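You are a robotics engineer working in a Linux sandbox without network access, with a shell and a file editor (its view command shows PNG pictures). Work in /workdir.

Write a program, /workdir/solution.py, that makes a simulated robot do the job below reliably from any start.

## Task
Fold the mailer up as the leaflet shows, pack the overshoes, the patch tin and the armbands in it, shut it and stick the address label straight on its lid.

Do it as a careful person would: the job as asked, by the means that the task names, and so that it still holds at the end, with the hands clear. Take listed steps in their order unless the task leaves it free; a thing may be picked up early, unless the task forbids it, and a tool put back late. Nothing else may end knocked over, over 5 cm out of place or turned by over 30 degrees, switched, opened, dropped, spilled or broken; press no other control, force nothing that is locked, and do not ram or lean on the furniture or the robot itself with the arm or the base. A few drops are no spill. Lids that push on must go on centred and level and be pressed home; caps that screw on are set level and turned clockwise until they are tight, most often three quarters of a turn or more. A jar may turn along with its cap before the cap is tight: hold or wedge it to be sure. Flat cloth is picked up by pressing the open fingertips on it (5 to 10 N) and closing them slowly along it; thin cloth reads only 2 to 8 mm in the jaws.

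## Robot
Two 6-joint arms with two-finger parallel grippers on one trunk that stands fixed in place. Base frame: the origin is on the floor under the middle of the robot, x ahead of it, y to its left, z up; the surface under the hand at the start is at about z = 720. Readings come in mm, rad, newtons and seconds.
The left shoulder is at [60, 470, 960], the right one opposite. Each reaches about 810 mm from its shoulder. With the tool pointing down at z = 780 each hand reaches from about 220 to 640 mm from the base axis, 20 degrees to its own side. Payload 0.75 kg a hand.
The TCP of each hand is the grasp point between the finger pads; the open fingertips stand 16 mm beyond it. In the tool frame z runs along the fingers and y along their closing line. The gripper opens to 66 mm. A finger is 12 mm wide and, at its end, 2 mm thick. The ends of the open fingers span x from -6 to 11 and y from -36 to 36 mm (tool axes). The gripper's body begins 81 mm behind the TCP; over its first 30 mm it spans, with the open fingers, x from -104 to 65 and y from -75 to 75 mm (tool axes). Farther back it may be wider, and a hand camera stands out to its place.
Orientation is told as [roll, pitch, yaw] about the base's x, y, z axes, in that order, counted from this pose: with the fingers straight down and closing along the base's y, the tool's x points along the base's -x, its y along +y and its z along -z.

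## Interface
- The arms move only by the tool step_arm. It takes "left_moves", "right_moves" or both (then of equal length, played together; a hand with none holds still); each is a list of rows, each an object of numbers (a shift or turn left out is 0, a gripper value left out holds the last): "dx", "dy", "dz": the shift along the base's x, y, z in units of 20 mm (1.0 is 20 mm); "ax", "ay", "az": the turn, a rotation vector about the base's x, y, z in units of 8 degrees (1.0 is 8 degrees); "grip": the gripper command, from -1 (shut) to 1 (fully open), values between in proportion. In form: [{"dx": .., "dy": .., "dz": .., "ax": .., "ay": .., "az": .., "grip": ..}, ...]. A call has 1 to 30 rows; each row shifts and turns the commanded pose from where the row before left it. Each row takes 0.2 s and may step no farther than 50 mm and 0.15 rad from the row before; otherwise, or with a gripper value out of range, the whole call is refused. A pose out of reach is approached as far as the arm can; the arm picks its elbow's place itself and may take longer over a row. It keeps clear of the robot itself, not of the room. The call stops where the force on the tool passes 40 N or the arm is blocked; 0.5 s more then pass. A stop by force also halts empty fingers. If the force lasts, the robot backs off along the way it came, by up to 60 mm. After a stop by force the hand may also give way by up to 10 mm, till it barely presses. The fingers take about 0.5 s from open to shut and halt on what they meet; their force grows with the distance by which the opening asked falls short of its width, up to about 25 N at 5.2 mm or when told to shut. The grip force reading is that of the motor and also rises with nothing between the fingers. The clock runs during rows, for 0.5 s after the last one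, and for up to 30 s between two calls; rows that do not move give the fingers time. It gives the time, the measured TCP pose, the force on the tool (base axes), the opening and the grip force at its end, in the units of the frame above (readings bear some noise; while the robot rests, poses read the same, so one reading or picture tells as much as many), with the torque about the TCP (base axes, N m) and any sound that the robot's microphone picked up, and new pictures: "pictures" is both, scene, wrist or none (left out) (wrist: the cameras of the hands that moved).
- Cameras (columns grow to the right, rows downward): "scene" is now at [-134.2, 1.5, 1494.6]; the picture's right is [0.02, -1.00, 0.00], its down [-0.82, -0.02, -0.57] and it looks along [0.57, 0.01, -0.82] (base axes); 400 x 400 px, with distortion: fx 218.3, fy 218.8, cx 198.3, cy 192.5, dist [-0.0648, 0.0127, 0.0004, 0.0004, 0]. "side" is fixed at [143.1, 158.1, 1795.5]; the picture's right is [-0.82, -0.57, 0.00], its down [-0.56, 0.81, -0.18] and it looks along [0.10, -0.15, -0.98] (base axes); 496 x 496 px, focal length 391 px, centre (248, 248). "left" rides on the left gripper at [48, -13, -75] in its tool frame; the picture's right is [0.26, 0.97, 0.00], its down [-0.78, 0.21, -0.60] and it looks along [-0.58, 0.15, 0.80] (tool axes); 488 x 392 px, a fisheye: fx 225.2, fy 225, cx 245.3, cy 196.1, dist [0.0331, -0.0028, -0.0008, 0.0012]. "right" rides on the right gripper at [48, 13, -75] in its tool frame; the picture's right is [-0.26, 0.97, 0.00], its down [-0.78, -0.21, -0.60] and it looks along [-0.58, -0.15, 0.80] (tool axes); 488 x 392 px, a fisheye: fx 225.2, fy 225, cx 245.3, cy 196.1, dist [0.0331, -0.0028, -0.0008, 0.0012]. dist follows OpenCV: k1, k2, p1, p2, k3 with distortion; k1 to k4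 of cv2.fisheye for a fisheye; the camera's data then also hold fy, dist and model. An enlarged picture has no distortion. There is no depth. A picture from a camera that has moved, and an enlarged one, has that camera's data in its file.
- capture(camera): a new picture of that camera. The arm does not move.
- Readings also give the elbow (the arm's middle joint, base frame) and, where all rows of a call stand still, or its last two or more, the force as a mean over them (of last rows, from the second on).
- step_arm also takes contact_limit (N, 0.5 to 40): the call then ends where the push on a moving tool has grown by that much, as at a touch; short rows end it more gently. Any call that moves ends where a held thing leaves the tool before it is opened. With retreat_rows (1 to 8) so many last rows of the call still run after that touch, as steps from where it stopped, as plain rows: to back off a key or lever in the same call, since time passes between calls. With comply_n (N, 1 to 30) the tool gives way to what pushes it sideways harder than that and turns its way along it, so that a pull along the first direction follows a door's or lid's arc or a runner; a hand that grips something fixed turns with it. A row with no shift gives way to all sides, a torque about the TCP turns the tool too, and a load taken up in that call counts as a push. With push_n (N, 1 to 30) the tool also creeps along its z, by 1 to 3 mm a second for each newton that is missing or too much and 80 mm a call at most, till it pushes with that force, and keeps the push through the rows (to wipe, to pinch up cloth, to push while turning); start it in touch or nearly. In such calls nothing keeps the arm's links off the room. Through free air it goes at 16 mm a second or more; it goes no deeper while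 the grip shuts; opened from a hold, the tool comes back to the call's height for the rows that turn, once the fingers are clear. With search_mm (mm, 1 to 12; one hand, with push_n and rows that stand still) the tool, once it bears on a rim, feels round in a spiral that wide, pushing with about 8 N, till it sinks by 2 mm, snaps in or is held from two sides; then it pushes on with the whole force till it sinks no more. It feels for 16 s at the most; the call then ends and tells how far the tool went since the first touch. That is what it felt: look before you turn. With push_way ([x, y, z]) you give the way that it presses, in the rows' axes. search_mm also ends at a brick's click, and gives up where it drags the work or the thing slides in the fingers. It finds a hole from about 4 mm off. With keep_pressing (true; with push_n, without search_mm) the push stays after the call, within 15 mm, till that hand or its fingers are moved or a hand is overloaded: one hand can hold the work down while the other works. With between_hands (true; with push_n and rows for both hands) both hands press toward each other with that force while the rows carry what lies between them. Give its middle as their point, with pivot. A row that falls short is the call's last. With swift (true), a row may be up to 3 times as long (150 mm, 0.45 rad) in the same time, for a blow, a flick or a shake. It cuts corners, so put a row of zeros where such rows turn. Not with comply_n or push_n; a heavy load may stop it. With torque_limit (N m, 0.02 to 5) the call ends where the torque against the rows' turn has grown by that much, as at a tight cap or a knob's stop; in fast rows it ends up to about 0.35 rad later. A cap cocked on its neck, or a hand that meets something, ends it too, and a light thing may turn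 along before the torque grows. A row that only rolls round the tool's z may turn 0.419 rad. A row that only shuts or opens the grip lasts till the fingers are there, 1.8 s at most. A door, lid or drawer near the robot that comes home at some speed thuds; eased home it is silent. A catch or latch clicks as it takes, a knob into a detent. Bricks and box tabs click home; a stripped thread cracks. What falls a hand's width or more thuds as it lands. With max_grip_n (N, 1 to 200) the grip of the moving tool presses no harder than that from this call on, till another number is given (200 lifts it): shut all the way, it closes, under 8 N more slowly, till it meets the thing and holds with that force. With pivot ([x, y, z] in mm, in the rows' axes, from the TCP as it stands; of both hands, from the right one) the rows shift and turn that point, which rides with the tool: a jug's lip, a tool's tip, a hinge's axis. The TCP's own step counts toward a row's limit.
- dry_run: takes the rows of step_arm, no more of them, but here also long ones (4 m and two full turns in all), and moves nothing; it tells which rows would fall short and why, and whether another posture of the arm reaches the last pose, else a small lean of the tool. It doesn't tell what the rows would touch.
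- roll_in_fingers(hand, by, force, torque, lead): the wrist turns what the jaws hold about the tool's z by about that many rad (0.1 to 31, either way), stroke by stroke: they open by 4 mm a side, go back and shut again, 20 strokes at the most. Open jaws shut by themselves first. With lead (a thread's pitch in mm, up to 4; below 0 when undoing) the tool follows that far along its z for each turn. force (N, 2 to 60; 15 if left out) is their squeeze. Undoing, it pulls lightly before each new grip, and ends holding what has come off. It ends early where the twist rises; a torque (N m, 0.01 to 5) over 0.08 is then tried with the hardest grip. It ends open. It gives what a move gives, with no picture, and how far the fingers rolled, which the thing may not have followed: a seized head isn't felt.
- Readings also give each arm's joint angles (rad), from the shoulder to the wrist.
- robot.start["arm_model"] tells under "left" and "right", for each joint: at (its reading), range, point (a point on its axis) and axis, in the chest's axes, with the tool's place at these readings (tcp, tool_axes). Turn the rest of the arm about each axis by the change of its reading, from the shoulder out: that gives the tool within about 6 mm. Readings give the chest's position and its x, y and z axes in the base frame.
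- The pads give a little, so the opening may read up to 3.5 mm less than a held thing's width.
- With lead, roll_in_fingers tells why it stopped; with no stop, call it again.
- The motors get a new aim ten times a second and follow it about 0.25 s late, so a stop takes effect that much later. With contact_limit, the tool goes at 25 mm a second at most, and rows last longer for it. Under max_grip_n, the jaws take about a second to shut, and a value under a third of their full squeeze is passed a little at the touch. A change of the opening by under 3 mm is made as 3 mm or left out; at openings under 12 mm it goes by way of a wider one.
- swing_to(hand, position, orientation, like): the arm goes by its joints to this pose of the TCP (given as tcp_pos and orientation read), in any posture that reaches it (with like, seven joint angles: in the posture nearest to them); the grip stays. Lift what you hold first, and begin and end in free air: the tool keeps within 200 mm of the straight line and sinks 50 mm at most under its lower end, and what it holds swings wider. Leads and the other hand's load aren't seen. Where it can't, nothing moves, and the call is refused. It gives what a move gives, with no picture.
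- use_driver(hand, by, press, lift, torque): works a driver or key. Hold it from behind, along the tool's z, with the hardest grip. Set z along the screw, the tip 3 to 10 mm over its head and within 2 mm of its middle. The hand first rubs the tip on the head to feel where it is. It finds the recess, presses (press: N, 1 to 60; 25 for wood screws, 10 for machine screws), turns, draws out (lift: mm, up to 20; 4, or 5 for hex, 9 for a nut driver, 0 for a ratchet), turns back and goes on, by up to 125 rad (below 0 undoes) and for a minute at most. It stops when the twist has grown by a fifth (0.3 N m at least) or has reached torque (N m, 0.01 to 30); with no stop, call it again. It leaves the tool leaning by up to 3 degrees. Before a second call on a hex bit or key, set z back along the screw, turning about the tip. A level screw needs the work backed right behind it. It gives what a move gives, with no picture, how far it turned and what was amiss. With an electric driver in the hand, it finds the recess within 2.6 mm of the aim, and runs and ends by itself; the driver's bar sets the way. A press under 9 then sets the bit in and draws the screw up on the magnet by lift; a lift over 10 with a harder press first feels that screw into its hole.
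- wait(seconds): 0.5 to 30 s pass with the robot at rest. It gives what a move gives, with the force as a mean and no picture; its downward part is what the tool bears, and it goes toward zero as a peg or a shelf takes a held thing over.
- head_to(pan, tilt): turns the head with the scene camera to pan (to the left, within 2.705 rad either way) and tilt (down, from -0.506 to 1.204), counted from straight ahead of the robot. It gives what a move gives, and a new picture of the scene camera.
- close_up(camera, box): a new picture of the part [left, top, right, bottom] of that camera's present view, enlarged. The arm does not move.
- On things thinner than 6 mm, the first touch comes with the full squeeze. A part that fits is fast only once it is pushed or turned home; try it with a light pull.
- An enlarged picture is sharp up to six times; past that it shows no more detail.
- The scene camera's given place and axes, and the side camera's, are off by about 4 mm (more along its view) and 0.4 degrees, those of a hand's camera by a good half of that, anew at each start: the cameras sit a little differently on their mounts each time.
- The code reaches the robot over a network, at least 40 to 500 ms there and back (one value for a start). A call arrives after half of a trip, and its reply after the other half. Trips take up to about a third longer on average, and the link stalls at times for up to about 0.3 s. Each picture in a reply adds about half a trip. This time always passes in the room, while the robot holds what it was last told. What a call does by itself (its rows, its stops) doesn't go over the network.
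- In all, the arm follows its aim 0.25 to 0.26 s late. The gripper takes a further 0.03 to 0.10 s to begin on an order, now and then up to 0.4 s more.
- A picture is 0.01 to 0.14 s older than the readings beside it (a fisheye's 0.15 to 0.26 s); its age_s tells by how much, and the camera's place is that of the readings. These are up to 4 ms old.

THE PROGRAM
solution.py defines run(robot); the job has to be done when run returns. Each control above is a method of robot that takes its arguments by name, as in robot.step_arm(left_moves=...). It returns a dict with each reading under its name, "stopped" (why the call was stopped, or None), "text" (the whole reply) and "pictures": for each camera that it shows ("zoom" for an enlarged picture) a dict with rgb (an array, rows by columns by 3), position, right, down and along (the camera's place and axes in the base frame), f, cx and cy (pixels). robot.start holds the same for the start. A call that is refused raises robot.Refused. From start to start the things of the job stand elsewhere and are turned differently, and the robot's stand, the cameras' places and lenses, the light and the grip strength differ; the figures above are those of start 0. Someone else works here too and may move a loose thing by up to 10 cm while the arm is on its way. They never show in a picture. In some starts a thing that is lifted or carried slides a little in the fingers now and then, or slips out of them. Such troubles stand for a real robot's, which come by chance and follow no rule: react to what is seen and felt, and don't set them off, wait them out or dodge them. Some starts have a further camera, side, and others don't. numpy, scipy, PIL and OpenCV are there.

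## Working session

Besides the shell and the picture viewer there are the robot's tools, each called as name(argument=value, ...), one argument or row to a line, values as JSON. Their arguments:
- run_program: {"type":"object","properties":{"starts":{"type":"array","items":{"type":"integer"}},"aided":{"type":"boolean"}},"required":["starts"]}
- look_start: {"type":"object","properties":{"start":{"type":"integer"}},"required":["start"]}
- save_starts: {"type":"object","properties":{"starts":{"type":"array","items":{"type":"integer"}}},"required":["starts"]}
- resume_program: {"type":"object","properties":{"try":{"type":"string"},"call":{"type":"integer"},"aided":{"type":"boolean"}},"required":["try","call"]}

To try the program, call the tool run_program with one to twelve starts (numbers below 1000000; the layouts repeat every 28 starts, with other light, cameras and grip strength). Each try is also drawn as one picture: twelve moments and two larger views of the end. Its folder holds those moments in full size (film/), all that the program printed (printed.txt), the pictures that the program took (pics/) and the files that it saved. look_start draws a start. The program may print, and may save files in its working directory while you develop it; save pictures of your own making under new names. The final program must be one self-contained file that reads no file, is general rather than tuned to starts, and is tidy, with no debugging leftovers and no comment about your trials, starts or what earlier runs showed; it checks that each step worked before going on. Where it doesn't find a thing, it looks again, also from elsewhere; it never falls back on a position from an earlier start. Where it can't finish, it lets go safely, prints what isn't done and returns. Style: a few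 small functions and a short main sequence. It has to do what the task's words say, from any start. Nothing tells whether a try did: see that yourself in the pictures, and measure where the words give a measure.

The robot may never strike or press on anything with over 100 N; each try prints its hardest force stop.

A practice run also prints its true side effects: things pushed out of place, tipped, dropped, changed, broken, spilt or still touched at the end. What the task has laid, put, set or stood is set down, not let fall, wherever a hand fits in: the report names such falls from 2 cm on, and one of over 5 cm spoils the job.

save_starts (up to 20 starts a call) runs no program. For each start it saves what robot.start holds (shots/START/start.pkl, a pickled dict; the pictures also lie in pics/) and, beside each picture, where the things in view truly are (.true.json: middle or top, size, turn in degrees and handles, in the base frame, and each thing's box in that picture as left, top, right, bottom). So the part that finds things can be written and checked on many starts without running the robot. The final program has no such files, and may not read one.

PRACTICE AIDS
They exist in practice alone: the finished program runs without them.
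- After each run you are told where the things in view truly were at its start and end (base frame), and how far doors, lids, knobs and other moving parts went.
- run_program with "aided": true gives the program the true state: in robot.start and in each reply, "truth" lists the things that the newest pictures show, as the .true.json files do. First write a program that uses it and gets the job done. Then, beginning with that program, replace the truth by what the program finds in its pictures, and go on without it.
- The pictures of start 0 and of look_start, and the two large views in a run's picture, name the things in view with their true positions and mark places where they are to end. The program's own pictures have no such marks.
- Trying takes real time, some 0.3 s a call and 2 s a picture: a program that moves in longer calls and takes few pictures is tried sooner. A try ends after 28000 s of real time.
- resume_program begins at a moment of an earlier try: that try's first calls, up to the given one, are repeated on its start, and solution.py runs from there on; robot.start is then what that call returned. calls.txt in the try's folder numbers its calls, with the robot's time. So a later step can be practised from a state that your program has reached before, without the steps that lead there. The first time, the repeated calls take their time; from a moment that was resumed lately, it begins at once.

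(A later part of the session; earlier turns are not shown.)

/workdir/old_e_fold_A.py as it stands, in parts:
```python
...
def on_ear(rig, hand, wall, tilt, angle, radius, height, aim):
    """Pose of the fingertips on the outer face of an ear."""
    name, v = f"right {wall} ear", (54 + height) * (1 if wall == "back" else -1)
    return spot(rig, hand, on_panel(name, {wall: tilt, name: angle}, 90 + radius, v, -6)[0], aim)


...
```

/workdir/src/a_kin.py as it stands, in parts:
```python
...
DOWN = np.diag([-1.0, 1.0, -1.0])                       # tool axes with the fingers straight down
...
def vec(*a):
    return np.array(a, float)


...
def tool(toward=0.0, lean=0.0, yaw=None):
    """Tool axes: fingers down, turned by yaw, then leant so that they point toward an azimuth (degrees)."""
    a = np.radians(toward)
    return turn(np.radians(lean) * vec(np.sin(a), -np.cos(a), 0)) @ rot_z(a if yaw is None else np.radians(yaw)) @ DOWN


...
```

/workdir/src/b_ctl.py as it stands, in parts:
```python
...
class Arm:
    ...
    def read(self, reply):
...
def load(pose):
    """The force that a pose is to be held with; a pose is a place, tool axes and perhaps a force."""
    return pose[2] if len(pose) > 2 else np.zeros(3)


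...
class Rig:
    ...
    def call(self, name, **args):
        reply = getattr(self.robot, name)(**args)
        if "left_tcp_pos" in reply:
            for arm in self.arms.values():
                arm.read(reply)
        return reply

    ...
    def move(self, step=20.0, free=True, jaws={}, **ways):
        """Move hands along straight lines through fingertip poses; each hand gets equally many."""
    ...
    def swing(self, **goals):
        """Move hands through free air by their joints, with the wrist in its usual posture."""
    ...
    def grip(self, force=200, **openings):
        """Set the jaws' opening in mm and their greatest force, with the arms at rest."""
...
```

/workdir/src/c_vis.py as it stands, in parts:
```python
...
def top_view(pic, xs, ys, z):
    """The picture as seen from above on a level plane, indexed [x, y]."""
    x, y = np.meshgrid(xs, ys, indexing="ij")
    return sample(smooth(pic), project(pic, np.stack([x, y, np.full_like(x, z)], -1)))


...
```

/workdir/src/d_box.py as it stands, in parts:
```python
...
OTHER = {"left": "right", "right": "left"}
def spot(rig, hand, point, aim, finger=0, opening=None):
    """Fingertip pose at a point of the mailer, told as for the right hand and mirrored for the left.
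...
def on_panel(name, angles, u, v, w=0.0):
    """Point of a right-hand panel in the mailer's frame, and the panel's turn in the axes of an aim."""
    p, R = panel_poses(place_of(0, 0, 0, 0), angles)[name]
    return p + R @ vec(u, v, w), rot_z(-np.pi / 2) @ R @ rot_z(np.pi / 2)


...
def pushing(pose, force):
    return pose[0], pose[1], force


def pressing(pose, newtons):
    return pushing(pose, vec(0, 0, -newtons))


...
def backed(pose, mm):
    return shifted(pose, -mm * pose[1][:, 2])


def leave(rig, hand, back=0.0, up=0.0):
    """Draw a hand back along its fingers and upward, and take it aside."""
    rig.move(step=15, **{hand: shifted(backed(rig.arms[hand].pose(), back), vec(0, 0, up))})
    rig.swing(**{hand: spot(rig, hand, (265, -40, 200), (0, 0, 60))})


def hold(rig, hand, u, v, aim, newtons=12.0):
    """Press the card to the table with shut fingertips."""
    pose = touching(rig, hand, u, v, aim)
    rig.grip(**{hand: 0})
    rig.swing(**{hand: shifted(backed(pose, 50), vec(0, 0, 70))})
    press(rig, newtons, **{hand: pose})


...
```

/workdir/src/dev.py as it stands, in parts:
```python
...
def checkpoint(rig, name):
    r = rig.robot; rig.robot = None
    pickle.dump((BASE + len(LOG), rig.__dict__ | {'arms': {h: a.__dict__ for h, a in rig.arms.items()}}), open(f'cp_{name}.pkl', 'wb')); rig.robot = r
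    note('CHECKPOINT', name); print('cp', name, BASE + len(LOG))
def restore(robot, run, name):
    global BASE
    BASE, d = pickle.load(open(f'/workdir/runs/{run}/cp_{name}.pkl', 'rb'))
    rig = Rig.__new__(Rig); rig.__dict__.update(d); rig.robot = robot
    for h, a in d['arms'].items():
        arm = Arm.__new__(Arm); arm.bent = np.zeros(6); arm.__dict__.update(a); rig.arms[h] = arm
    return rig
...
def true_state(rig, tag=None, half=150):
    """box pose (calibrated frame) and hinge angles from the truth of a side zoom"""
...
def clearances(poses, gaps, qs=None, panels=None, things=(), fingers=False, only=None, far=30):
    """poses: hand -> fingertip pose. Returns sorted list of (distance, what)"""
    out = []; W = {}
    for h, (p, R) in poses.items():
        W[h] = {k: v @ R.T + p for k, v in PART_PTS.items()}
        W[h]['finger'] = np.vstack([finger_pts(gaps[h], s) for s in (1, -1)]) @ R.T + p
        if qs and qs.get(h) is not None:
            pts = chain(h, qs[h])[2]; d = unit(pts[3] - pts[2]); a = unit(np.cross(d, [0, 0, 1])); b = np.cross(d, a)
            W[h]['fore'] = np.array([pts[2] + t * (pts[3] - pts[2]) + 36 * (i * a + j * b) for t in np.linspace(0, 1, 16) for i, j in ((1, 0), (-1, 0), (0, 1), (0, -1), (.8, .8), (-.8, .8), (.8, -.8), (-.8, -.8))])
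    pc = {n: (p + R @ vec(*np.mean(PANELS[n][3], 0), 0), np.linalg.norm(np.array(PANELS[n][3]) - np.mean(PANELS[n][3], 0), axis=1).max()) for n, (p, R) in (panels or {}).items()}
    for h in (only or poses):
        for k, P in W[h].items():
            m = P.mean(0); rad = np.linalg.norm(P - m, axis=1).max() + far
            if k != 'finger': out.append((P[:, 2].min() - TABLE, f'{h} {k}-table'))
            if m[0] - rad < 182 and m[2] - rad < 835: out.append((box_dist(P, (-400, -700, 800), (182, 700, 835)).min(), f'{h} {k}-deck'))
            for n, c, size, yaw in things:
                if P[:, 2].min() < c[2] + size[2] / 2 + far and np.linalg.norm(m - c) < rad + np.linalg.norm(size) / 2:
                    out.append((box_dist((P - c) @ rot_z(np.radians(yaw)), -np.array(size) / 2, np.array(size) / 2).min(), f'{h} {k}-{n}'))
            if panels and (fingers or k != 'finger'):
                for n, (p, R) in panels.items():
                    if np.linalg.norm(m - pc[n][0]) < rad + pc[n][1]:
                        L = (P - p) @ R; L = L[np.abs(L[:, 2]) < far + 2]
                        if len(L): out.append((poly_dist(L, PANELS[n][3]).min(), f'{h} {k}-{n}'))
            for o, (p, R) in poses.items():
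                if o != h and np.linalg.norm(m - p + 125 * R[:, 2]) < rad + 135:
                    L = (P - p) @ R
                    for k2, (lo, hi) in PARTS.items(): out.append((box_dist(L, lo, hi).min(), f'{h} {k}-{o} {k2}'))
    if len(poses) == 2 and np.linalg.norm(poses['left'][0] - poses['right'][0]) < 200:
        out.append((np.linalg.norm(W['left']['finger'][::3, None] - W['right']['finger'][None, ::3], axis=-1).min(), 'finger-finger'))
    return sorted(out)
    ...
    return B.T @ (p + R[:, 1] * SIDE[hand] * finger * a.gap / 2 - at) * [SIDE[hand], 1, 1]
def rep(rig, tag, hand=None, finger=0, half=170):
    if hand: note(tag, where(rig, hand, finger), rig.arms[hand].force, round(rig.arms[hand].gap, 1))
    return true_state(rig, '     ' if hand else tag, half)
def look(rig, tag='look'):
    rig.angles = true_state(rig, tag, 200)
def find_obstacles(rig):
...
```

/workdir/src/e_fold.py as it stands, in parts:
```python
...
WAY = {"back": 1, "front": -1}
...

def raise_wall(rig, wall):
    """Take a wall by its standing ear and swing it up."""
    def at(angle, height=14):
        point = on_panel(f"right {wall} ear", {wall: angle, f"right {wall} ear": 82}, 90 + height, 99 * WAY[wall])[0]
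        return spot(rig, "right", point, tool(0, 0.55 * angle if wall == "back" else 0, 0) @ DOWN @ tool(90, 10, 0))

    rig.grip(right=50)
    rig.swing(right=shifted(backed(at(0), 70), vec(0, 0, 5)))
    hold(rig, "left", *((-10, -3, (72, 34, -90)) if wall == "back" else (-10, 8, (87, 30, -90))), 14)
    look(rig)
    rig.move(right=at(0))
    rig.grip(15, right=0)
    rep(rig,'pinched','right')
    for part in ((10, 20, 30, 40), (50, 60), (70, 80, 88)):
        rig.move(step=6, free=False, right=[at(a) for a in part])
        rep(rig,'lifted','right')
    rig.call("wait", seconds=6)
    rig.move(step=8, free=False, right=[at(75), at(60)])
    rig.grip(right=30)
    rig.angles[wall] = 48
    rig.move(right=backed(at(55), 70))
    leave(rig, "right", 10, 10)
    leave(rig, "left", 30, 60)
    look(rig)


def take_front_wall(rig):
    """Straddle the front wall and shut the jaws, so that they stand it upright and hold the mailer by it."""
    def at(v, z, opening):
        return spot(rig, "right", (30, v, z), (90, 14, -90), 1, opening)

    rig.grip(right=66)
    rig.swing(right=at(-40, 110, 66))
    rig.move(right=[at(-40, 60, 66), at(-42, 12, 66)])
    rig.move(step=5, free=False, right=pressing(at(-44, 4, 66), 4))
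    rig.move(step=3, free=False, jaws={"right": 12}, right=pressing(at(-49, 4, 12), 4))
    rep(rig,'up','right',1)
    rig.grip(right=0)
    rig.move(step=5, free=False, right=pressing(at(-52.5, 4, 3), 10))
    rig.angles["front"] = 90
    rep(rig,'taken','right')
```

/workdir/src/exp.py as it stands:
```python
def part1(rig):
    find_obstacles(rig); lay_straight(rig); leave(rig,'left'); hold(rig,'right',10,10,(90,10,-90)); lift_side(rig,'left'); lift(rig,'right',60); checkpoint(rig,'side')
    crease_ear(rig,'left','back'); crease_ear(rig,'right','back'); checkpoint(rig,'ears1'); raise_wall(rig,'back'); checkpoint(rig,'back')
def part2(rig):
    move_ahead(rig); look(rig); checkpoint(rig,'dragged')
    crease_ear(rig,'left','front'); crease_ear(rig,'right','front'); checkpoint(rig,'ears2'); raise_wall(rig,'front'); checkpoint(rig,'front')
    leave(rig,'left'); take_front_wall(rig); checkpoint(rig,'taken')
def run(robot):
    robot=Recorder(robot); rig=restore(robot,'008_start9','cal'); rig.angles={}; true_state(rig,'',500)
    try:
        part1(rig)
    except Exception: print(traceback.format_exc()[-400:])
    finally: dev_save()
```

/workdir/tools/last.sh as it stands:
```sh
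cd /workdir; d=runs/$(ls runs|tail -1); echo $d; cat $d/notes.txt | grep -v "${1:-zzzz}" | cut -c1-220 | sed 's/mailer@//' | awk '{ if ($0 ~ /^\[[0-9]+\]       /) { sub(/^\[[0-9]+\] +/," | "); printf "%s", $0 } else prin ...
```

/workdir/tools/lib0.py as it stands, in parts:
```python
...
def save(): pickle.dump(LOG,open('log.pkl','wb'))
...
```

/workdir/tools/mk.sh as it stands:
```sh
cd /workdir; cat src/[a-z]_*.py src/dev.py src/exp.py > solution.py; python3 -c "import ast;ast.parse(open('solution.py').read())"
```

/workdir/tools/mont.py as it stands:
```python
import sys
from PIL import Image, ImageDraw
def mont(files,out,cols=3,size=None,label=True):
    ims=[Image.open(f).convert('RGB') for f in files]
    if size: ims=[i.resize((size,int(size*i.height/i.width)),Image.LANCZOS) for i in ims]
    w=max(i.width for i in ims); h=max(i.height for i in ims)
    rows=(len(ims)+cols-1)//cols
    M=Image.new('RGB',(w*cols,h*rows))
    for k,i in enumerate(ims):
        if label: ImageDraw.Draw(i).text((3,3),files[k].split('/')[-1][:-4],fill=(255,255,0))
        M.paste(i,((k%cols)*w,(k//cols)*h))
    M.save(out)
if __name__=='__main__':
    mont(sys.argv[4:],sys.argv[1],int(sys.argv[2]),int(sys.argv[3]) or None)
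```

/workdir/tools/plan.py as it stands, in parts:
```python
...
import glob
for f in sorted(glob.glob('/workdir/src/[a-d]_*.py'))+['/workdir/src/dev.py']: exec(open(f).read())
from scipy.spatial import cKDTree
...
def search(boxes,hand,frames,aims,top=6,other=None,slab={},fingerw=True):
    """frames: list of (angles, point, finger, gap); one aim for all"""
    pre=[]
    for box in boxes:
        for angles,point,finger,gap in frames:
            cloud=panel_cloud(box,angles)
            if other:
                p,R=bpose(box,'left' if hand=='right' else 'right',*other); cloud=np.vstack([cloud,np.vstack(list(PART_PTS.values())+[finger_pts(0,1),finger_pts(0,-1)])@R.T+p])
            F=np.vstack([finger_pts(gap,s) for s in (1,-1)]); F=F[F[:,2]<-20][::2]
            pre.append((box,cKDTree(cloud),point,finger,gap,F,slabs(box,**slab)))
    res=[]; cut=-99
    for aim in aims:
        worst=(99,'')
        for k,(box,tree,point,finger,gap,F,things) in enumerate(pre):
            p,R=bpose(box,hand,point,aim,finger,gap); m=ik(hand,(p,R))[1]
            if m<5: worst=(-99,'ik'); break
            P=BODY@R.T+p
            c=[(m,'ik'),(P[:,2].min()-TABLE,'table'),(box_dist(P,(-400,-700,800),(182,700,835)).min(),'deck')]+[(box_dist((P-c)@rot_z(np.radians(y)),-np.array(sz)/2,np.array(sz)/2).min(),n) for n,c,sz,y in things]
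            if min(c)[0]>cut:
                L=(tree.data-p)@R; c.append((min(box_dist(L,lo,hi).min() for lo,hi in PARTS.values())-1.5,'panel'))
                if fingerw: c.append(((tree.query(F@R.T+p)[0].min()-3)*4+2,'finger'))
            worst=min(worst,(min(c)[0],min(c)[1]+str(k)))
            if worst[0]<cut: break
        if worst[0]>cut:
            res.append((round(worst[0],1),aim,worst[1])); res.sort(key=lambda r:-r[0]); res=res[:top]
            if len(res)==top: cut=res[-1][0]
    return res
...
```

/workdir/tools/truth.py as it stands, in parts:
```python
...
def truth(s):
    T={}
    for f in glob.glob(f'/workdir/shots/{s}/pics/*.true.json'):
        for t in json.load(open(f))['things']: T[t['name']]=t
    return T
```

resume_program(
  try="008_start9",
  call=51,
  aided=true,
)

```text
start 9: the program ran to its end; ended at 243 s after 89 calls; force stops 0; side effects: none; picture: runs/048_start9/film.png
truly, at the start (base frame, mm): mailer middle [333.0, 29.0, 721.0], turned -91.0 degrees; overshoes middle [394.0, 490.0, 737.0], turned 93.0 degrees; mailer inside top [337.0, 29.0, 723.0], turned -91.0 degrees; patch tin middle [415.0, 392.0, 737.0], turned 9.0 degrees; armbands middle [418.0, 314.0, 737.0], turned 14.0 degrees; address label middle [368.0, -263.0, 795.0], turned -118.0 degrees; mailer front wall middle [247.0, 30.0, 721.0], turned to 0.0 degrees (shut 90.0, open 0.0); mailer right front ear middle [247.0, -83.0, 721.0], turned to -0.0 degrees (shut 90.0, open 0.0); small order board middle [408.0, 406.0, 724.0], turned 9.0 degrees; mailer right outer wall middle [331.0, -96.0, 721.0], turned to -0.0 degrees (shut 90.0, open 0.0); mailer back wall middle [418.0, 29.0, 721.0], turned to -0.0 degrees (shut 90.0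, open 0.0); mailer left front ear middle [250.0, 144.0, 721.0], turned to -0.0 degrees (shut 90.0, open 0.0); mailer left outer wall middle [334.0, 154.0, 721.0], turned to -0.0 degrees (shut 90.0, open 0.0); mailer right wall top middle [331.0, -130.0, 721.0], turned to 0.0 degrees (shut 90.0, open 0.0); mailer right back ear middle [416.0, -85.0, 721.0], turned to 0.0 degrees (shut 90.0, open 0.0); mailer left wall top middle [334.0, 189.0, 721.0], turned to 0.0 degrees (shut 90.0, open 0.0)
truly, at the end (base frame, mm): mailer middle [275.0, 3.0, 722.0], turned -103.0 degrees; overshoes middle [394.0, 490.0, 737.0], turned 93.0 degrees; mailer inside top [279.0, 2.0, 723.0], turned -103.0 degrees; patch tin middle [415.0, 392.0, 737.0], turned 9.0 degrees; armbands middle [418.0, 314.0, 737.0], turned 14.0 degrees; address label middle [368.0, -263.0, 795.0], turned -118.0 degrees; mailer left inner wall middle [317.0, 192.0, 722.0], turned to 0.5 degrees (shut 90.0, open 0.0); mailer left wall top middle [310.0, 159.0, 722.0], turned to 0.6 degrees (shut 90.0, open 0.0); mailer right inner wall middle [232.0, -187.0, 722.0], turned to -0.0 degrees (shut 90.0, open 0.0); mailer left outer wall middle [302.0, 125.0, 722.0], turned to 0.0 degrees (shut 90.0, open 0.0); mailer right wall top middle [240.0, -153.0, 722.0], turned to -0.0 degrees (shut 90.0, open 0.0); mailer left front ear middle [218.0, 132.0, 722.0], turned to 0.0 degrees (shut 90.0, open 0.0); mailer left back ear middle [362.0, 77.0, 757.0], turned to 85.8 degrees (shut 90.0, open 0.0); mailer right outer wall middle [247.0, -119.0, 722.0], turned to 0.0 degrees (shut 90.0, open 0.0); mailer right back ear middle [321.0, -105.0, 757.0], turned to 79.4 degrees (shut 90.0, open 0.0); mailer right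 front ear middle [168.0, -90.0, 722.0], turned to 0.0 degrees (shut 90.0, open 0.0)
truly, parts that move: mailer front wall turns from 90 (shut) to 0 (open) degrees: 0 at the start, 0 to 0.6 on the way, 0.6 at the end; mailer right front ear turns from 90 (shut) to 0 (open) degrees: -0 at the start, -0 to -0 on the way, 0 at the end; mailer right outer wall turns from 90 (shut) to 0 (open) degrees: -0 at the start, -0 to 0.2 on the way, 0 at the end; mailer back wall turns from 90 (shut) to 0 (open) degrees: -0 at the start, -0 to 66.7 on the way, 29.2 at the end; mailer left front ear turns from 90 (shut) to 0 (open) degrees: -0 at the start, -0 to -0 on the way, 0 at the end; mailer left outer wall turns from 90 (shut) to 0 (open) degrees: -0 at the start, -0 to 0.4 on the way, 0 at the end; mailer right wall top turns from 90 (shut) to 0 (open) degrees: 0 at the start, 0 to 0 on the way, -0 at the end; mailer right back ear turns from 90 (shut) to 0 (open) degrees: 0 at the start, 0 to 149 on the way, 79.4 at the end
cp side 77
cp ears1 115
cp back 140
```

```bash
sh /workdir/tools/last.sh
```

```text
runs/048_start9

[52]  [333.0, 29.0, 721.0],-91.0,0
[52] true_off [-2.9  2.   0.5]
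[52] route [293.   4. -90.] [15, 22, 27, 33, 32, 31, 31, 30]
[68] look [298.0, 1.0, 721.0],-89.0,0
[70] push [223.1  -0.6   0.4] [-7.9 12.4  8.4] 66.1 | [298.0, 1.0, 721.0],-90.0,0
[74] side pried [196.4   0.9  52. ] [ 1.6 -1.1 -6.5] 65.5 | Lwato=1 [298.0, 3.0, 721.0],-90.0,0
[77] CHECKPOINT side
[84] look Lwato=1 [295.0, -4.0, 722.0],-89.0,0
[86] push [138.3  80.2  -0.1] [-7.  13.1  8.7] 66.1 | Lwato=1 [296.0, -3.0, 722.0],-89.0,0
[89] pried [120.4  79.   39.5] [-3.1  5.1 -6.1] 65.8 | Lbaea=51 Lwato=1 [296.0, -3.0, 722.0],-89.0,0
[93] over [60.  82.  18.4] [ 1.1 -2.   5. ] 26.1 | Lbaea=150 Lwato=1 [296.0, -3.0, 722.0],-90.0,0
[103] look Lbaea=86 Lwato=1 [290.0, -11.0, 722.0],-90.0,0
[103]   CLEAR pry:763<crease_ear:801 {'R finger-label feeder': 2}
[104]   CLEAR pry:764<crease_ear:801 {'R finger-label feeder': 2}
[105] push [139.3  80.7  -0. ] [-10.6 -16.2  10.3] 66.1 | Lbaea=86 [291.0, -12.0, 722.0],-90.0,0
[108] pried [123.6  79.5  36.2] [-4.5 -6.5 -4.9] 66.1 | Rbaea=47 Lbaea=86 [291.0, -12.0, 722.0],-90.0,0
[112] over [61.7 83.4 18.2] [1.6 1.8 5.3] 25.8 | Rbaea=149 Lbaea=86 Lwato=1 [292.0, -12.0, 722.0],-89.0,0
[115] CHECKPOINT ears1
[122] look Rbaea=85 Lbaea=86 [287.0, -5.0, 721.0],-89.0,0
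[124] pinched [91.3 98.4 13. ] [-2.8 -3.5  5.9] 2.0 | Rbaea=80 Lbaea=86 [287.0, -5.0, 721.0],-89.0,0
[126] lifted [98.2 78.9 30.7] [ 15.6  13.9 -18.7] 2.3 | Rbaea=80 bawa=24 Lbaea=86 [282.0, -8.0, 722.0],-92.0,0
[128] lifted [97.9 66.1 40.5] [ 14.1  12.3 -19.4] 2.3 | Rbaea=79 bawa=44 Lbaea=86 [277.0, -10.0, 722.0],-95.0,0
[129]   CLEAR raise_wall:826<part1:1054 {'R stalk-deck': -7, 'R motor-deck': 6}
[130] lifted [97.4 46.4 45.5] [ 8.9  1.5 -1.3] 2.3 | Rbaea=77 bawa=66 Lbaea=86 [274.0, -10.0, 722.0],-101.0,0
[132]   CLEAR raise_wall:829<part1:1054 {'R stalk-deck': -4}
[140] look Lbaea=86 Rbaea=79 [275.0, 3.0, 722.0],-103.0,0
[140] CHECKPOINT back
```

```bash
cd /workdir
python3 - <<'E'
import sys; sys.path.insert(0,'tools')
from truth import truth
import collections
c=collections.Counter()
for s in range(40): c.update(truth(s).keys())
print([k for k in c if not k.startswith('mailer')])
E
cat tools/truth.py; python3 - <<'E'
import pickle,numpy as np
CHECK=False
import glob
for f in sorted(glob.glob('/workdir/src/[a-c]_*.py')): exec(open(f).read())
from PIL import Image
ims=[]
for s in (0,3,9,12,19,23,1,27):
    st=pickle.load(open(f'/workdir/shots/{s}/start.pkl','rb')); pic=st['pictures']['scene']
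    xs=np.arange(800,100,-2.5); ys=np.arange(600,-600,-2.5)
    im=np.nan_to_num(top_view(pic,xs,ys,720.)).astype(np.uint8).copy()
    for x in (200,300,400,500,600,700): im[int((800-x)/2.5),::4]=(255,255,0)
    ims.append(im)
Image.fromarray(np.vstack([np.hstack(ims[k:k+2]) for k in range(0,8,2)])).save('/tmp/top.png')
E
```

```text
['overshoes', 'patch tin', 'armbands', 'address label', 'small order board', 'label feeder']
import glob, json
def truth(s):
    T={}
    for f in glob.glob(f'/workdir/shots/{s}/pics/*.true.json'):
        for t in json.load(open(f))['things']: T[t['name']]=t
    return T
```

View /tmp/top.png

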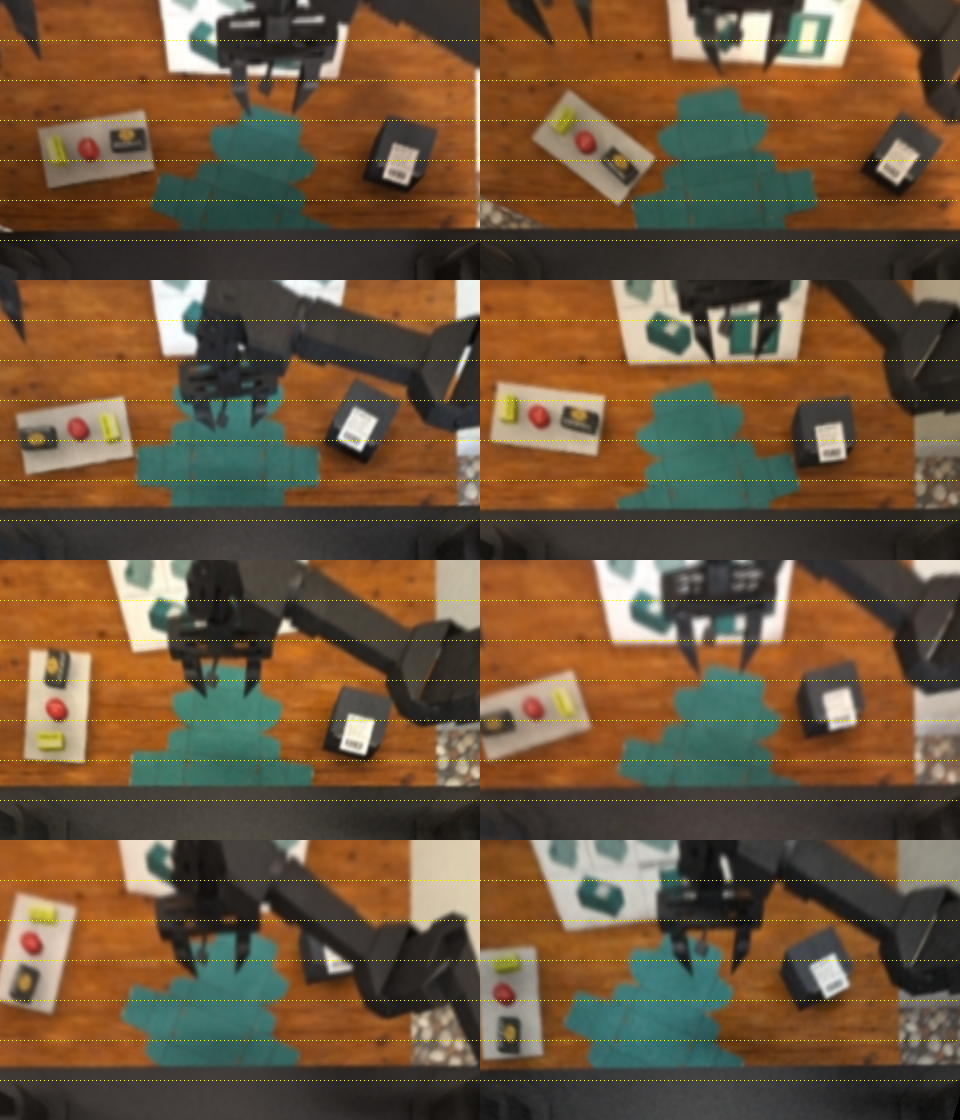

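View /workdir/runs/048_start9/film.png

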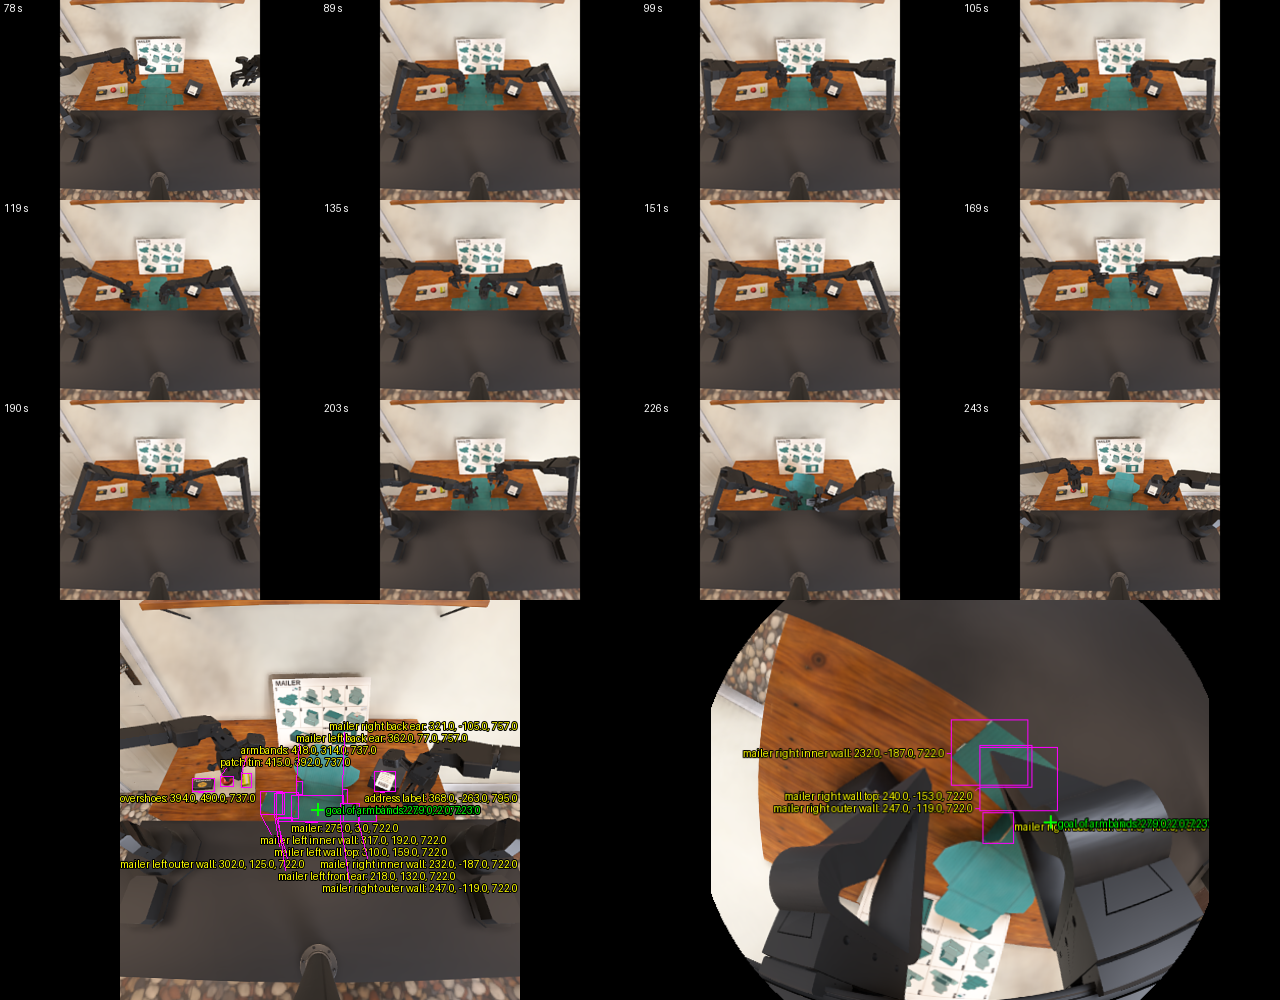

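```bash
cd /workdir; python3 - <<'E'
s=open('src/e_fold.py').read()
a=s.index('def raise_wall'); b=s.index('def take_front_wall')
new='''def on_ear(rig, wall, angle, radius, height, lean=0.0):
    """Pose of the right fingertips round a wall's standing ear."""
    name = f"right {wall} ear"
    point = on_panel(name, {wall: angle, name: 84}, 90 + height, (54 + radius) * WAY[wall])[0]
    return spot(rig, "right", point, tool(0, lean, 0) @ DOWN @ tool(90, 8, 0))


def lift_wall(rig, wall):
    """Lift a flat wall by the root of its standing ear."""
    def at(angle):
        return on_ear(rig, wall, angle, 50, 10, 0.35 * angle * (wall == "back"))

    rig.grip(right=44)
    rig.swing(right=backed(at(0), 75))
    hold(rig, "left", -10, 15 * WAY[wall], (80, 34, -90), 14)
    look(rig)
    rig.move(right=at(0))
    rig.grip(20, right=0)
    rep(rig,'pinched','right')
    for part in ((3, 15, 30), (42, 54)):
        rig.move(step=6, free=False, right=[pushing(at(a), vec(0, 0, 6)) for a in part])
        rep(rig,'lifted','right')
    rig.call("wait", seconds=8)
    rep(rig,'held','right')
    rig.move(step=8, free=False, right=at(35))
    rig.grip(right=30)
    rig.angles[wall] = 25
    rig.move(right=backed(at(35), 60))
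    leave(rig, "left", 30, 60)
    look(rig)


def press_wall(rig, wall, upto):
    """Turn a lifted wall further up by pressing down on the tip of its ear."""
    def at(angle):
        return on_ear(rig, wall, angle, 12, 38, max(0, angle - 53) * (wall == "back"))

    first = rig.angles[wall]
    rig.grip(right=44)
    rig.swing(right=backed(at(first), 60))
    rig.move(right=at(first))
    rig.grip(right=0)
    rep(rig,'pinched','right')
    way = [pressing(at(a), 12) for a in np.linspace(first, upto, 7)]
    for part in (way[:3], way[3:]):
        rig.move(step=5, free=False, right=part)
        rep(rig,'pressed','right')
    rig.call("wait", seconds=8)
    rig.move(step=8, free=False, right=at(upto - 25))
    rig.grip(right=30)
    rig.angles[wall] = 45
    rig.move(right=backed(at(upto - 25), 70))
    look(rig)


'''
open('src/e_fold.py','w').write(s[:a]+new+s[b:])
s=open('src/exp.py').read()
s=s.replace("raise_wall(rig,'back')","lift_wall(rig,'back'); checkpoint(rig,'lifted'); press_wall(rig,'back',80)").replace("raise_wall(rig,'front')","lift_wall(rig,'front'); press_wall(rig,'front',88)")
s=s.replace("restore(robot,'008_start9','cal'); rig.angles={}; true_state(rig,'',500)","restore(robot,'048_start9','ears1')").replace("        part1(rig)\n","        lift_wall(rig,'back'); checkpoint(rig,'lifted'); press_wall(rig,'back',80); checkpoint(rig,'back')\n")
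open('src/exp.py','w').write(s)
s=open('src/dev.py').read()
s=s.replace("def rep(rig, tag, hand=None, finger=0, half=170):","def rep(rig, tag, hand=None, finger=0, half=230):").replace("rig.angles = true_state(rig, tag, 200)","rig.angles = true_state(rig, tag, 260)")
open('src/dev.py','w').write(s)
E
python3 tools/fake.py "part1(rig); part2(rig)" 3 9 12 20 27 7 | grep -v '^drag'
```

```text
press:672<drag:738 R leant -8@7x2
press:673<drag:738 R leant -7@7x1
time 231
```

resume_program(
  try="048_start9",
  call=115,
  aided=true,
)

```text
start 9: the program ran to its end; ended at 264 s after 37 calls; force stops 0; side effects: mailer front is still touched; picture: runs/049_start9/film.png
truly, at the start (base frame, mm): mailer middle [333.0, 29.0, 721.0], turned -91.0 degrees; overshoes middle [394.0, 490.0, 737.0], turned 93.0 degrees; mailer inside top [337.0, 29.0, 723.0], turned -91.0 degrees; patch tin middle [415.0, 392.0, 737.0], turned 9.0 degrees; armbands middle [418.0, 314.0, 737.0], turned 14.0 degrees; address label middle [368.0, -263.0, 795.0], turned -118.0 degrees; mailer front wall middle [247.0, 30.0, 721.0], turned to 0.0 degrees (shut 90.0, open 0.0); mailer right front ear middle [247.0, -83.0, 721.0], turned to -0.0 degrees (shut 90.0, open 0.0); small order board middle [408.0, 406.0, 724.0], turned 9.0 degrees; mailer right outer wall middle [331.0, -96.0, 721.0], turned to -0.0 degrees (shut 90.0, open 0.0); mailer back wall middle [418.0, 29.0, 721.0], turned to -0.0 degrees (shut 90.0, open 0.0); mailer left front ear middle [250.0, 144.0, 721.0], turned to -0.0 degrees (shut 90.0, open 0.0); mailer left outer wall middle [334.0, 154.0, 721.0], turned to -0.0 degrees (shut 90.0, open 0.0); mailer right wall top middle [331.0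, -130.0, 721.0], turned to 0.0 degrees (shut 90.0, open 0.0); mailer right back ear middle [416.0, -85.0, 721.0], turned to 0.0 degrees (shut 90.0, open 0.0); mailer left wall top middle [334.0, 189.0, 721.0], turned to 0.0 degrees (shut 90.0, open 0.0)
truly, at the end (base frame, mm): mailer middle [296.0, 9.0, 737.0], turned -105.0 degrees; overshoes middle [394.0, 490.0, 737.0], turned 93.0 degrees; mailer inside top [300.0, 8.0, 738.0], turned -105.0 degrees; patch tin middle [415.0, 392.0, 737.0], turned 9.0 degrees; armbands middle [418.0, 314.0, 737.0], turned 14.0 degrees; address label middle [368.0, -263.0, 795.0], turned -118.0 degrees; mailer right back ear middle [344.0, -101.0, 752.0], turned to 80.4 degrees (shut 90.0, open 0.0); mailer right outer wall middle [264.0, -112.0, 738.0], turned to 0.5 degrees (shut 90.0, open 0.0); mailer right wall top middle [255.0, -146.0, 738.0], turned to -0.0 degrees (shut 90.0, open 0.0); mailer right front ear middle [189.0, -81.0, 762.0], turned to 1.3 degrees (shut 90.0, open 0.0); mailer right inner wall middle [247.0, -179.0, 738.0], turned to -0.0 degrees (shut 90.0, open 0.0); mailer right lid wing middle [427.0, -134.0, 752.0], turned to 0.2 degrees (shut 90.0, open 0.0); mailer back wall middle [375.0, -12.0, 730.0], turned to 32.1 degrees (shut 90.0, open 0.0); mailer front wall middle [217.0, 30.0, 762.0], turned to 0.7 degrees (shut 90.0, open 0.0); mailer lid middle [454.0, -33.0, 752.0], turned to -0.6 degrees (shut 90.0, open 0.0); mailer left front ear middle [247.0, 139.0, 762.0], turned to 0.4 degrees (shut 90.0, open 0.0)
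truly, parts that move: mailer front wall turns from 90 (shut) to 0 (open) degrees: 0 at the start, 0 to 0.7 on the way, 0.7 at the end; mailer right front ear turns from 90 (shut) to 0 (open) degrees: -0 at the start, -0 to 1.8 on the way, 1.3 at the end; mailer right outer wall turns from 90 (shut) to 0 (open) degrees: -0 at the start, -0 to 2.2 on the way, 0.5 at the end; mailer back wall turns from 90 (shut) to 0 (open) degrees: -0 at the start, -0 to 68.5 on the way, 32.1 at the end; mailer left front ear turns from 90 (shut) to 0 (open) degrees: -0 at the start, -0 to 0.4 on the way, 0.4 at the end; mailer left outer wall turns from 90 (shut) to 0 (open) degrees: -0 at the start, -0 to 0.4 on the way, 0 at the end; mailer right wall top turns from 90 (shut) to 0 (open) degrees: 0 at the start, 0 to 0 on the way, -0 at the end; mailer right back ear turns from 90 (shut) to 0 (open) degrees: 0 at the start, 0 to 149 on the way, 80.4 at the end
cp lifted 138
cp back 152
```

```bash
sh /workdir/tools/last.sh
```

```text
runs/049_start9

[122] look Rbaea=85 Lbaea=86 [286.0, -5.0, 721.0],-89.0,0
[124] pinched [ 90.3 103.   10. ] [-2.  -2.6  5.3] 2.0 | Rbaea=82 Lbaea=86 [286.0, -5.0, 721.0],-89.0,0
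[126] lifted [94.4 90.7 25. ] [ 15.8  14.4 -20.1] 2.3 | Rbaea=82 bawa=18 Lbaea=86 [283.0, -6.0, 722.0],-91.0,0
[128] lifted [95.6 75.5 38.8] [ 15.6  15.1 -21.5] 2.0 | Rbaea=82 bawa=39 Lbaea=86 [279.0, -8.0, 722.0],-94.0,0
[130] held [89.7 82.8 40.6] [  8.6   5.8 -19.8] 2.0 | Rbaea=82 bawa=40 Lbaea=86 [279.0, -8.0, 722.0],-94.0,0
[138] look Rbaea=82 bawa=15 li=-1 [275.0, 6.0, 722.0],-94.0,0
[138] CHECKPOINT lifted
[142] pinched [92.8 56.1 42.1] [-5.5 -7.2  3.5] 1.7 | Rbaea=83 bawa=15 li=-1 Lbaea=86 [276.0, 8.0, 722.0],-95.0,0
[144] pressed [95.6 52.9 41.7] [16.6  9.7 17.6] 2.0 | Rbaea=81 bawa=17 li=-1 Lbaea=86 [279.0, 10.0, 722.0],-97.0,0
[145]   CLEAR press_wall:857 {'R stalk-deck': -4, 'R fish-deck': 1}
[146] pressed [94.5 21.8 23.5] [ 0.9  2.5 18.3] 1.7 | Rbaea=82 Rouwa=2 bawa=66 Rfrea=2 li=-1 Lbaea=86 [280.0, 10.0, 724.0],-98.0,2
[148]   CLEAR press_wall:860 {'R stalk-deck': 3}
[152] look Rbaea=80 Rfrea=1 bawa=32 frwa=1 [296.0, 9.0, 737.0],-105.0,17
[152] CHECKPOINT back
```

```bash
cd /workdir; ls runs/049_start9/pics | tail -12; python3 tools/mont.py /tmp/m.png 3 420 $(ls runs/049_start9/pics/*zoom*.png | tail -6); cat tools/stiff.py | head -40; cat tools/trace.py
```

```text
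164_zoom.json
164_zoom.png
173_zoom.json
173_zoom.png
178_zoom.json
178_zoom.png
180_zoom.json
180_zoom.png
182_zoom.json
182_zoom.png
188_zoom.json
188_zoom.png
import pickle,numpy as np,glob
exec(open('tools/plan.py').read())
np.set_printoptions(precision=2,suppress=True)
rows=[]
for f in sorted(glob.glob('runs/*/log.pkl')):
  try: L=pickle.load(open(f,'rb'))
  except Exception: continue
  prev=None
  for e in L:
    n,kw,r=e[:3]
    if n!='step_arm':
        if n in('swing_to',): prev=None
        continue
    cur={}
    for h in SIDE:
        told=np.delete(r[h+'_joint angles'],2); Rm=Rotation.from_euler('xyz',r[h+'_orientation']).as_matrix()@DOWN
        q=joints_for(h,np.array(r[h+'_tcp_pos']),Rm,told)
        if q is None: continue
        tcp,R,pts,ax=chain(h,q)
        cur[h]=(q,(np.cross(ax,tcp-pts)@np.array(r[h+'_force']))/1000+ax@np.array(r[h+'_ft_torque']),tcp,R)
        if prev and h in prev and h+'_moves' in kw and not r['stopped'] and 'out of reach' not in r['text'] and abs(q[4])>0.4:
            p,R0=prev[h][2:]
            for row in kw[h+'_moves']:
                p=p+20*vec(*[row.get(k,0) for k in ('dx','dy','dz')]); R0=turn(np.radians(8*vec(*[row.get(k,0) for k in ('ax','ay','az')])))@R0
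            qc=joints_for(h,p,R0,q)
            if qc is not None and np.abs(qc-prev[h][0]).max()<0.1: rows.append(np.r_[np.degrees(qc-q),cur[h][1]-prev[h][1],cur[h][1]])
    prev=cur
A=np.array(rows); print(len(A))
for j in range(6):
    k=least_squares(lambda k:A[:,j]*k-A[:,6+j],[-1.],loss='soft_l1',f_scale=0.1).x[0]
    print(j,'Nm/deg',round(k,3),'Nm/rad',round(k*57.3),'mad',np.median(np.abs(A[:,j]*k-A[:,6+j])).round(3),'signal',np.std(A[:,6+j]).round(2),'tau pct',np.percentile(A[:,12+j],[10,25,75,90]))
"""python3 tools/trace.py run cpRun cpName a b : fingertip places in the box frame for logged calls a..b"""
import sys,pickle
CHECK=False
src=open('/workdir/solution.py').read(); exec(compile(src,'/workdir/solution.py','exec'))
run_,cprun,cp,a,b=sys.argv[1:6]
rig=restore(None,cprun,cp); L=pickle.load(open(f'/workdir/runs/{run_}/log.pkl','rb'))
for k,(name,kw,r,t) in enumerate(L):
    n=BASE+k+1
    if int(a)<=n<=int(b) and 'left_tcp_pos' in r:
        out=[]
        for h,arm in rig.arms.items():
            arm.read(r); p,R=arm.pose(); at,B=place_of(*rig.blank)
            f=[B.T@(p+R[:,1]*s*arm.gap/2-at) for s in (1,-1)]
            out.append(f"{h[0]} {f[0] if arm.gap<2 else str(f[0])+str(f[1])} F{arm.force}")
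        print(n,name[:4],[f"{k[0]}{len(v)}" for k,v in kw.items() if 'moves' in k],round(r['time_s'],1),*out)
```

View /tmp/m.png

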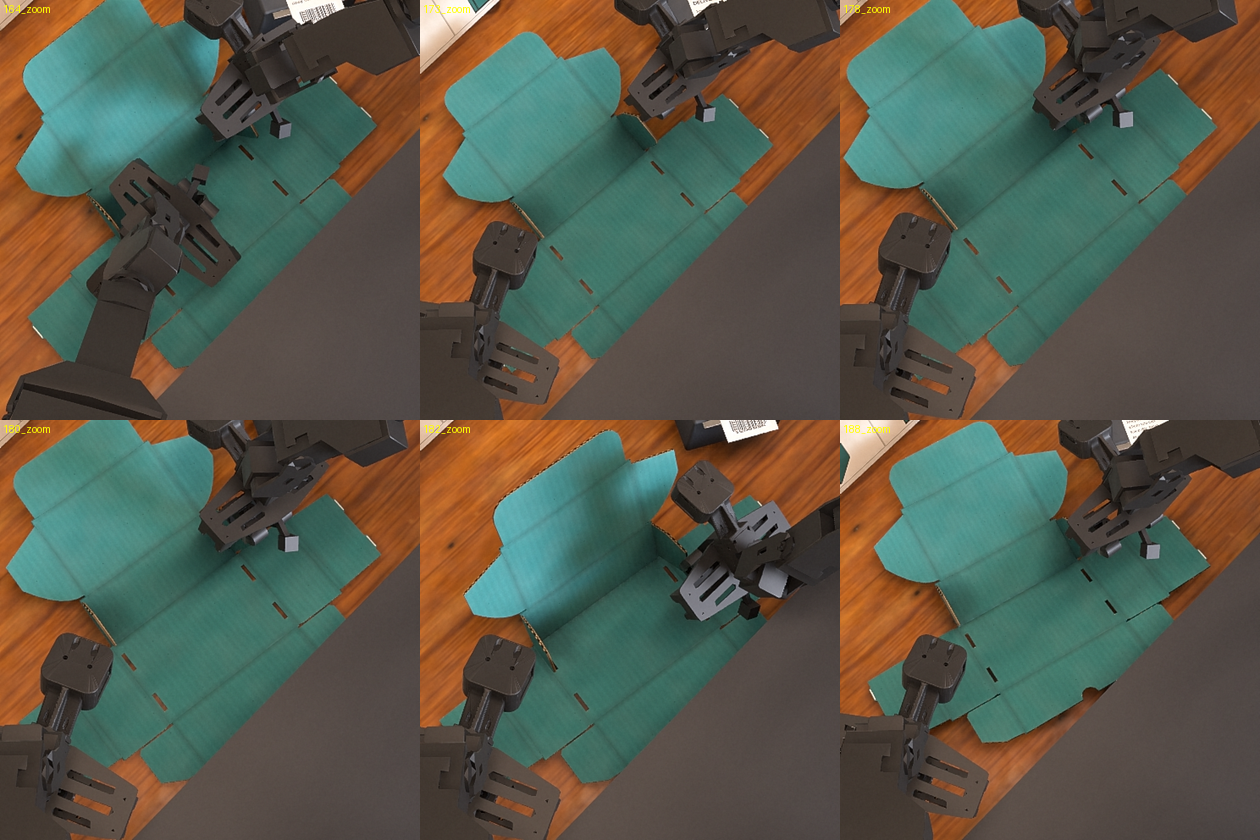

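```bash
cd /workdir
python3 - <<'E'
s=open('src/e_fold.py').read()
a=s.index('def on_ear'); b=s.index('def take_front_wall')
new='''def turn_wall(rig, hand, wall, upto, seconds):
    """Pinch a wall's standing ear and turn the hand with it about the wall's crease."""
    first = rig.angles.get(wall, 0.0)
    last = min(upto, first + 62)

    def at(angle):
        ear = f"right {wall} ear"
        point = on_panel(ear, {wall: angle, ear: 85}, 90 + 28, (54 + 18) * WAY[wall])[0]
        lean = 50 + angle - last if wall == "back" else 20 - angle + first
        return spot(rig, hand, point, tool(0, lean, 0) @ DOWN @ tool(90, 5, 0))

    rig.grip(**{hand: 44})
    rig.swing(**{hand: backed(at(first), 70)})
    rig.move(**{hand: at(first)})
    rig.grip(**{hand: 0})
    rep(rig,'pinched',hand)
    rig.move(step=5, free=False, **{hand: [pressing(at(angle), 5) for angle in np.linspace(first, last, 7)]})
    rep(rig,'turned',hand)
    rig.call("wait", seconds=seconds)
    rig.move(step=8, free=False, **{hand: pressing(at(last - 18), 3)})
    rig.grip(**{hand: 30})
    rig.angles[wall] = 0.53 * last
    rig.move(**{hand: backed(at(last - 18), 70)})
    look(rig)


def raise_wall(rig, wall):
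    hand = "left" if rig.blank[1] > 0 else "right"
    leave(rig, OTHER[hand])
    look(rig)
    for _ in range(2):
        turn_wall(rig, hand, wall, 88, 8)


'''
open('src/e_fold.py','w').write(s[:a]+new+s[b:])
s=open('src/exp.py').read()
s=s.replace("lift_wall(rig,'back'); checkpoint(rig,'lifted'); press_wall(rig,'back',80)","raise_wall(rig,'back')").replace("lift_wall(rig,'front'); press_wall(rig,'front',88)","raise_wall(rig,'front')")
open('src/exp.py','w').write(s)
s=open('src/dev.py').read()
s=s.replace("(-400, -700, 800)","(-400, -700, 773)")
open('src/dev.py','w').write(s)
E
sed -i 's/(-400,-700,800)/(-400,-700,773)/' tools/plan.py; python3 tools/fake.py "part1(rig); part2(rig)" 3 9 12 20 27 7 | grep -v '^drag'
```

```text
turn_wall:828<raise_wall:843 R wrist-deck 0@3x2; R motor-deck 1@3x2; R d405-R wing 0@3x2; R d405-lid 0@3x2; R d405-R back ear 1@3x2; R d405-back 3@3x2; L motor-deck -5@9x4; L wrist-deck 0@7x4; L stalk-deck 4@9x2; L d405-L wing 0@7x4; L d405-lid 0@7x4; L d405-back 3@7x4; L d405-L back ear 1@7x4
turn_wall:831<raise_wall:843 R d405-lid 0@3x2; R d405-R wing 0@3x2; R d405-back 5@3x2; L d405-lid 0@7x4; L d405-L wing 0@7x4; L d405-back 5@7x4
press:672<drag:738 R leant -8@7x2
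press:673<drag:738 R leant -7@7x1
time 231
```

```bash
cd /workdir; python3 - <<'E'
s=open('src/e_fold.py').read()
a=s.index('def turn_wall'); b=s.index('def take_front_wall')
new='''def on_ear(rig, hand, wall, angle, grasp, lean):
    """Pose of fingertips round a wall's standing ear; grasp is their distance from the wall's and the ear's crease."""
    ear = f"right {wall} ear"
    point = on_panel(ear, {wall: angle, ear: 85}, 90 + grasp[1], (54 + grasp[0]) * WAY[wall])[0]
    return spot(rig, hand, point, tool(0, lean, 0) @ DOWN @ tool(90, 5, 0))


def take_ear(rig, hand, pose):
    rig.grip(**{hand: 44})
    rig.swing(**{hand: backed(pose, 70)})
    rig.move(**{hand: pose})
    rig.grip(**{hand: 0})
    rep(rig,'pinched',hand)


def turn_wall(rig, hand, wall):
    """Pinch a wall's standing ear and turn the hand with it about the wall's crease."""
    first = rig.angles.get(wall, 0.0)
    grasp, end, span = ((25, 25), 42, 58) if wall == "back" else ((12, 38), -22, 42)
    turned = min(88, first + span)
    last = 92 if turned > 55 and wall == "front" else turned

    def at(angle):
        pose = on_ear(rig, hand, wall, angle, grasp, end - WAY[wall] * max(0, turned - angle))
        return pressing(pose, np.interp(angle, [turned - 10, turned], [3, 3 if last == turned else 14]))

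    take_ear(rig, hand, at(first)[:2])
    rig.move(step=5, free=False, **{hand: [at(angle) for angle in np.linspace(first, last, 10)]})
    rep(rig,'turned',hand)
    rig.call("wait", seconds=8)
    rig.move(step=8, free=False, **{hand: pressing(at(last - 15), 3)})
    rig.grip(**{hand: 30})
    rig.angles[wall] = 0.53 * last
    rig.move(**{hand: backed(at(last - 15), 70)})
    look(rig)


def raise_wall(rig, wall):
    hand = "left" if rig.blank[1] > 0 else "right"
    leave(rig, OTHER[hand])
    look(rig)
    for _ in range(2):
        turn_wall(rig, hand, wall)


'''
open('src/e_fold.py','w').write(s[:a]+new+s[b:])
s=open('src/exp.py').read()
s=s.replace("        raise_wall(rig,'back'); checkpoint(rig,'back')\n","        raise_wall(rig,'back'); checkpoint(rig,'back'); part2(rig)\n")
open('src/exp.py','w').write(s)
E
tail -6 src/exp.py; python3 tools/fake.py "part1(rig); part2(rig)" 3 9 12 20 27 7 | grep -v '^drag'
```

```text
def run(robot):
    robot=Recorder(robot); rig=restore(robot,'048_start9','ears1')
    try:
        raise_wall(rig,'back'); checkpoint(rig,'back'); part2(rig)
    except Exception: print(traceback.format_exc()[-400:])
    finally: dev_save()
turn_wall:839<raise_wall:854 R d405-R wing 0@3x2; R d405-lid 0@3x2; L d405-L wing 0@7x4; L d405-lid 0@7x4
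turn_wall:842<raise_wall:854 R d405-lid 0@3x2; R d405-R wing 0@3x2; L d405-lid 0@7x4; L d405-L wing 0@7x4
turn_wall:845<raise_wall:854 R d405-R wing 4@3x2; R d405-lid 5@3x2; L d405-L wing 4@7x4; L d405-lid 5@7x4
press:672<drag:738 R leant -8@7x2
press:673<drag:738 R leant -7@7x1
time 229
```

```bash
cd /workdir; python3 - <<'E'
import pickle,numpy as np
from PIL import Image
st=pickle.load(open('/workdir/shots/12/start.pkl','rb'))
print(st['pictures'].keys())
for s in range(28):
    st=pickle.load(open(f'/workdir/shots/{s}/start.pkl','rb'))
    if 'side' in st['pictures']: print(s,end=' ')
st=pickle.load(open('/workdir/shots/9/start.pkl','rb'))
a=Image.fromarray(st['pictures']['scene']['rgb']).resize((800,800),Image.LANCZOS); b=Image.fromarray(st['pictures']['side']['rgb']).resize((800,800),Image.LANCZOS)
M=Image.new('RGB',(1600,500)); M.paste(a,(0,0)); M.paste(b,(800,0)); M.save('/tmp/m.png')
E
```

```text
dict_keys(['scene', 'right', 'left', 'side'])
0 1 2 3 4 5 6 7 8 9 10 11 12 13 14 15 16 17 18 19 20 21 22 23 24 25 26 27 
```

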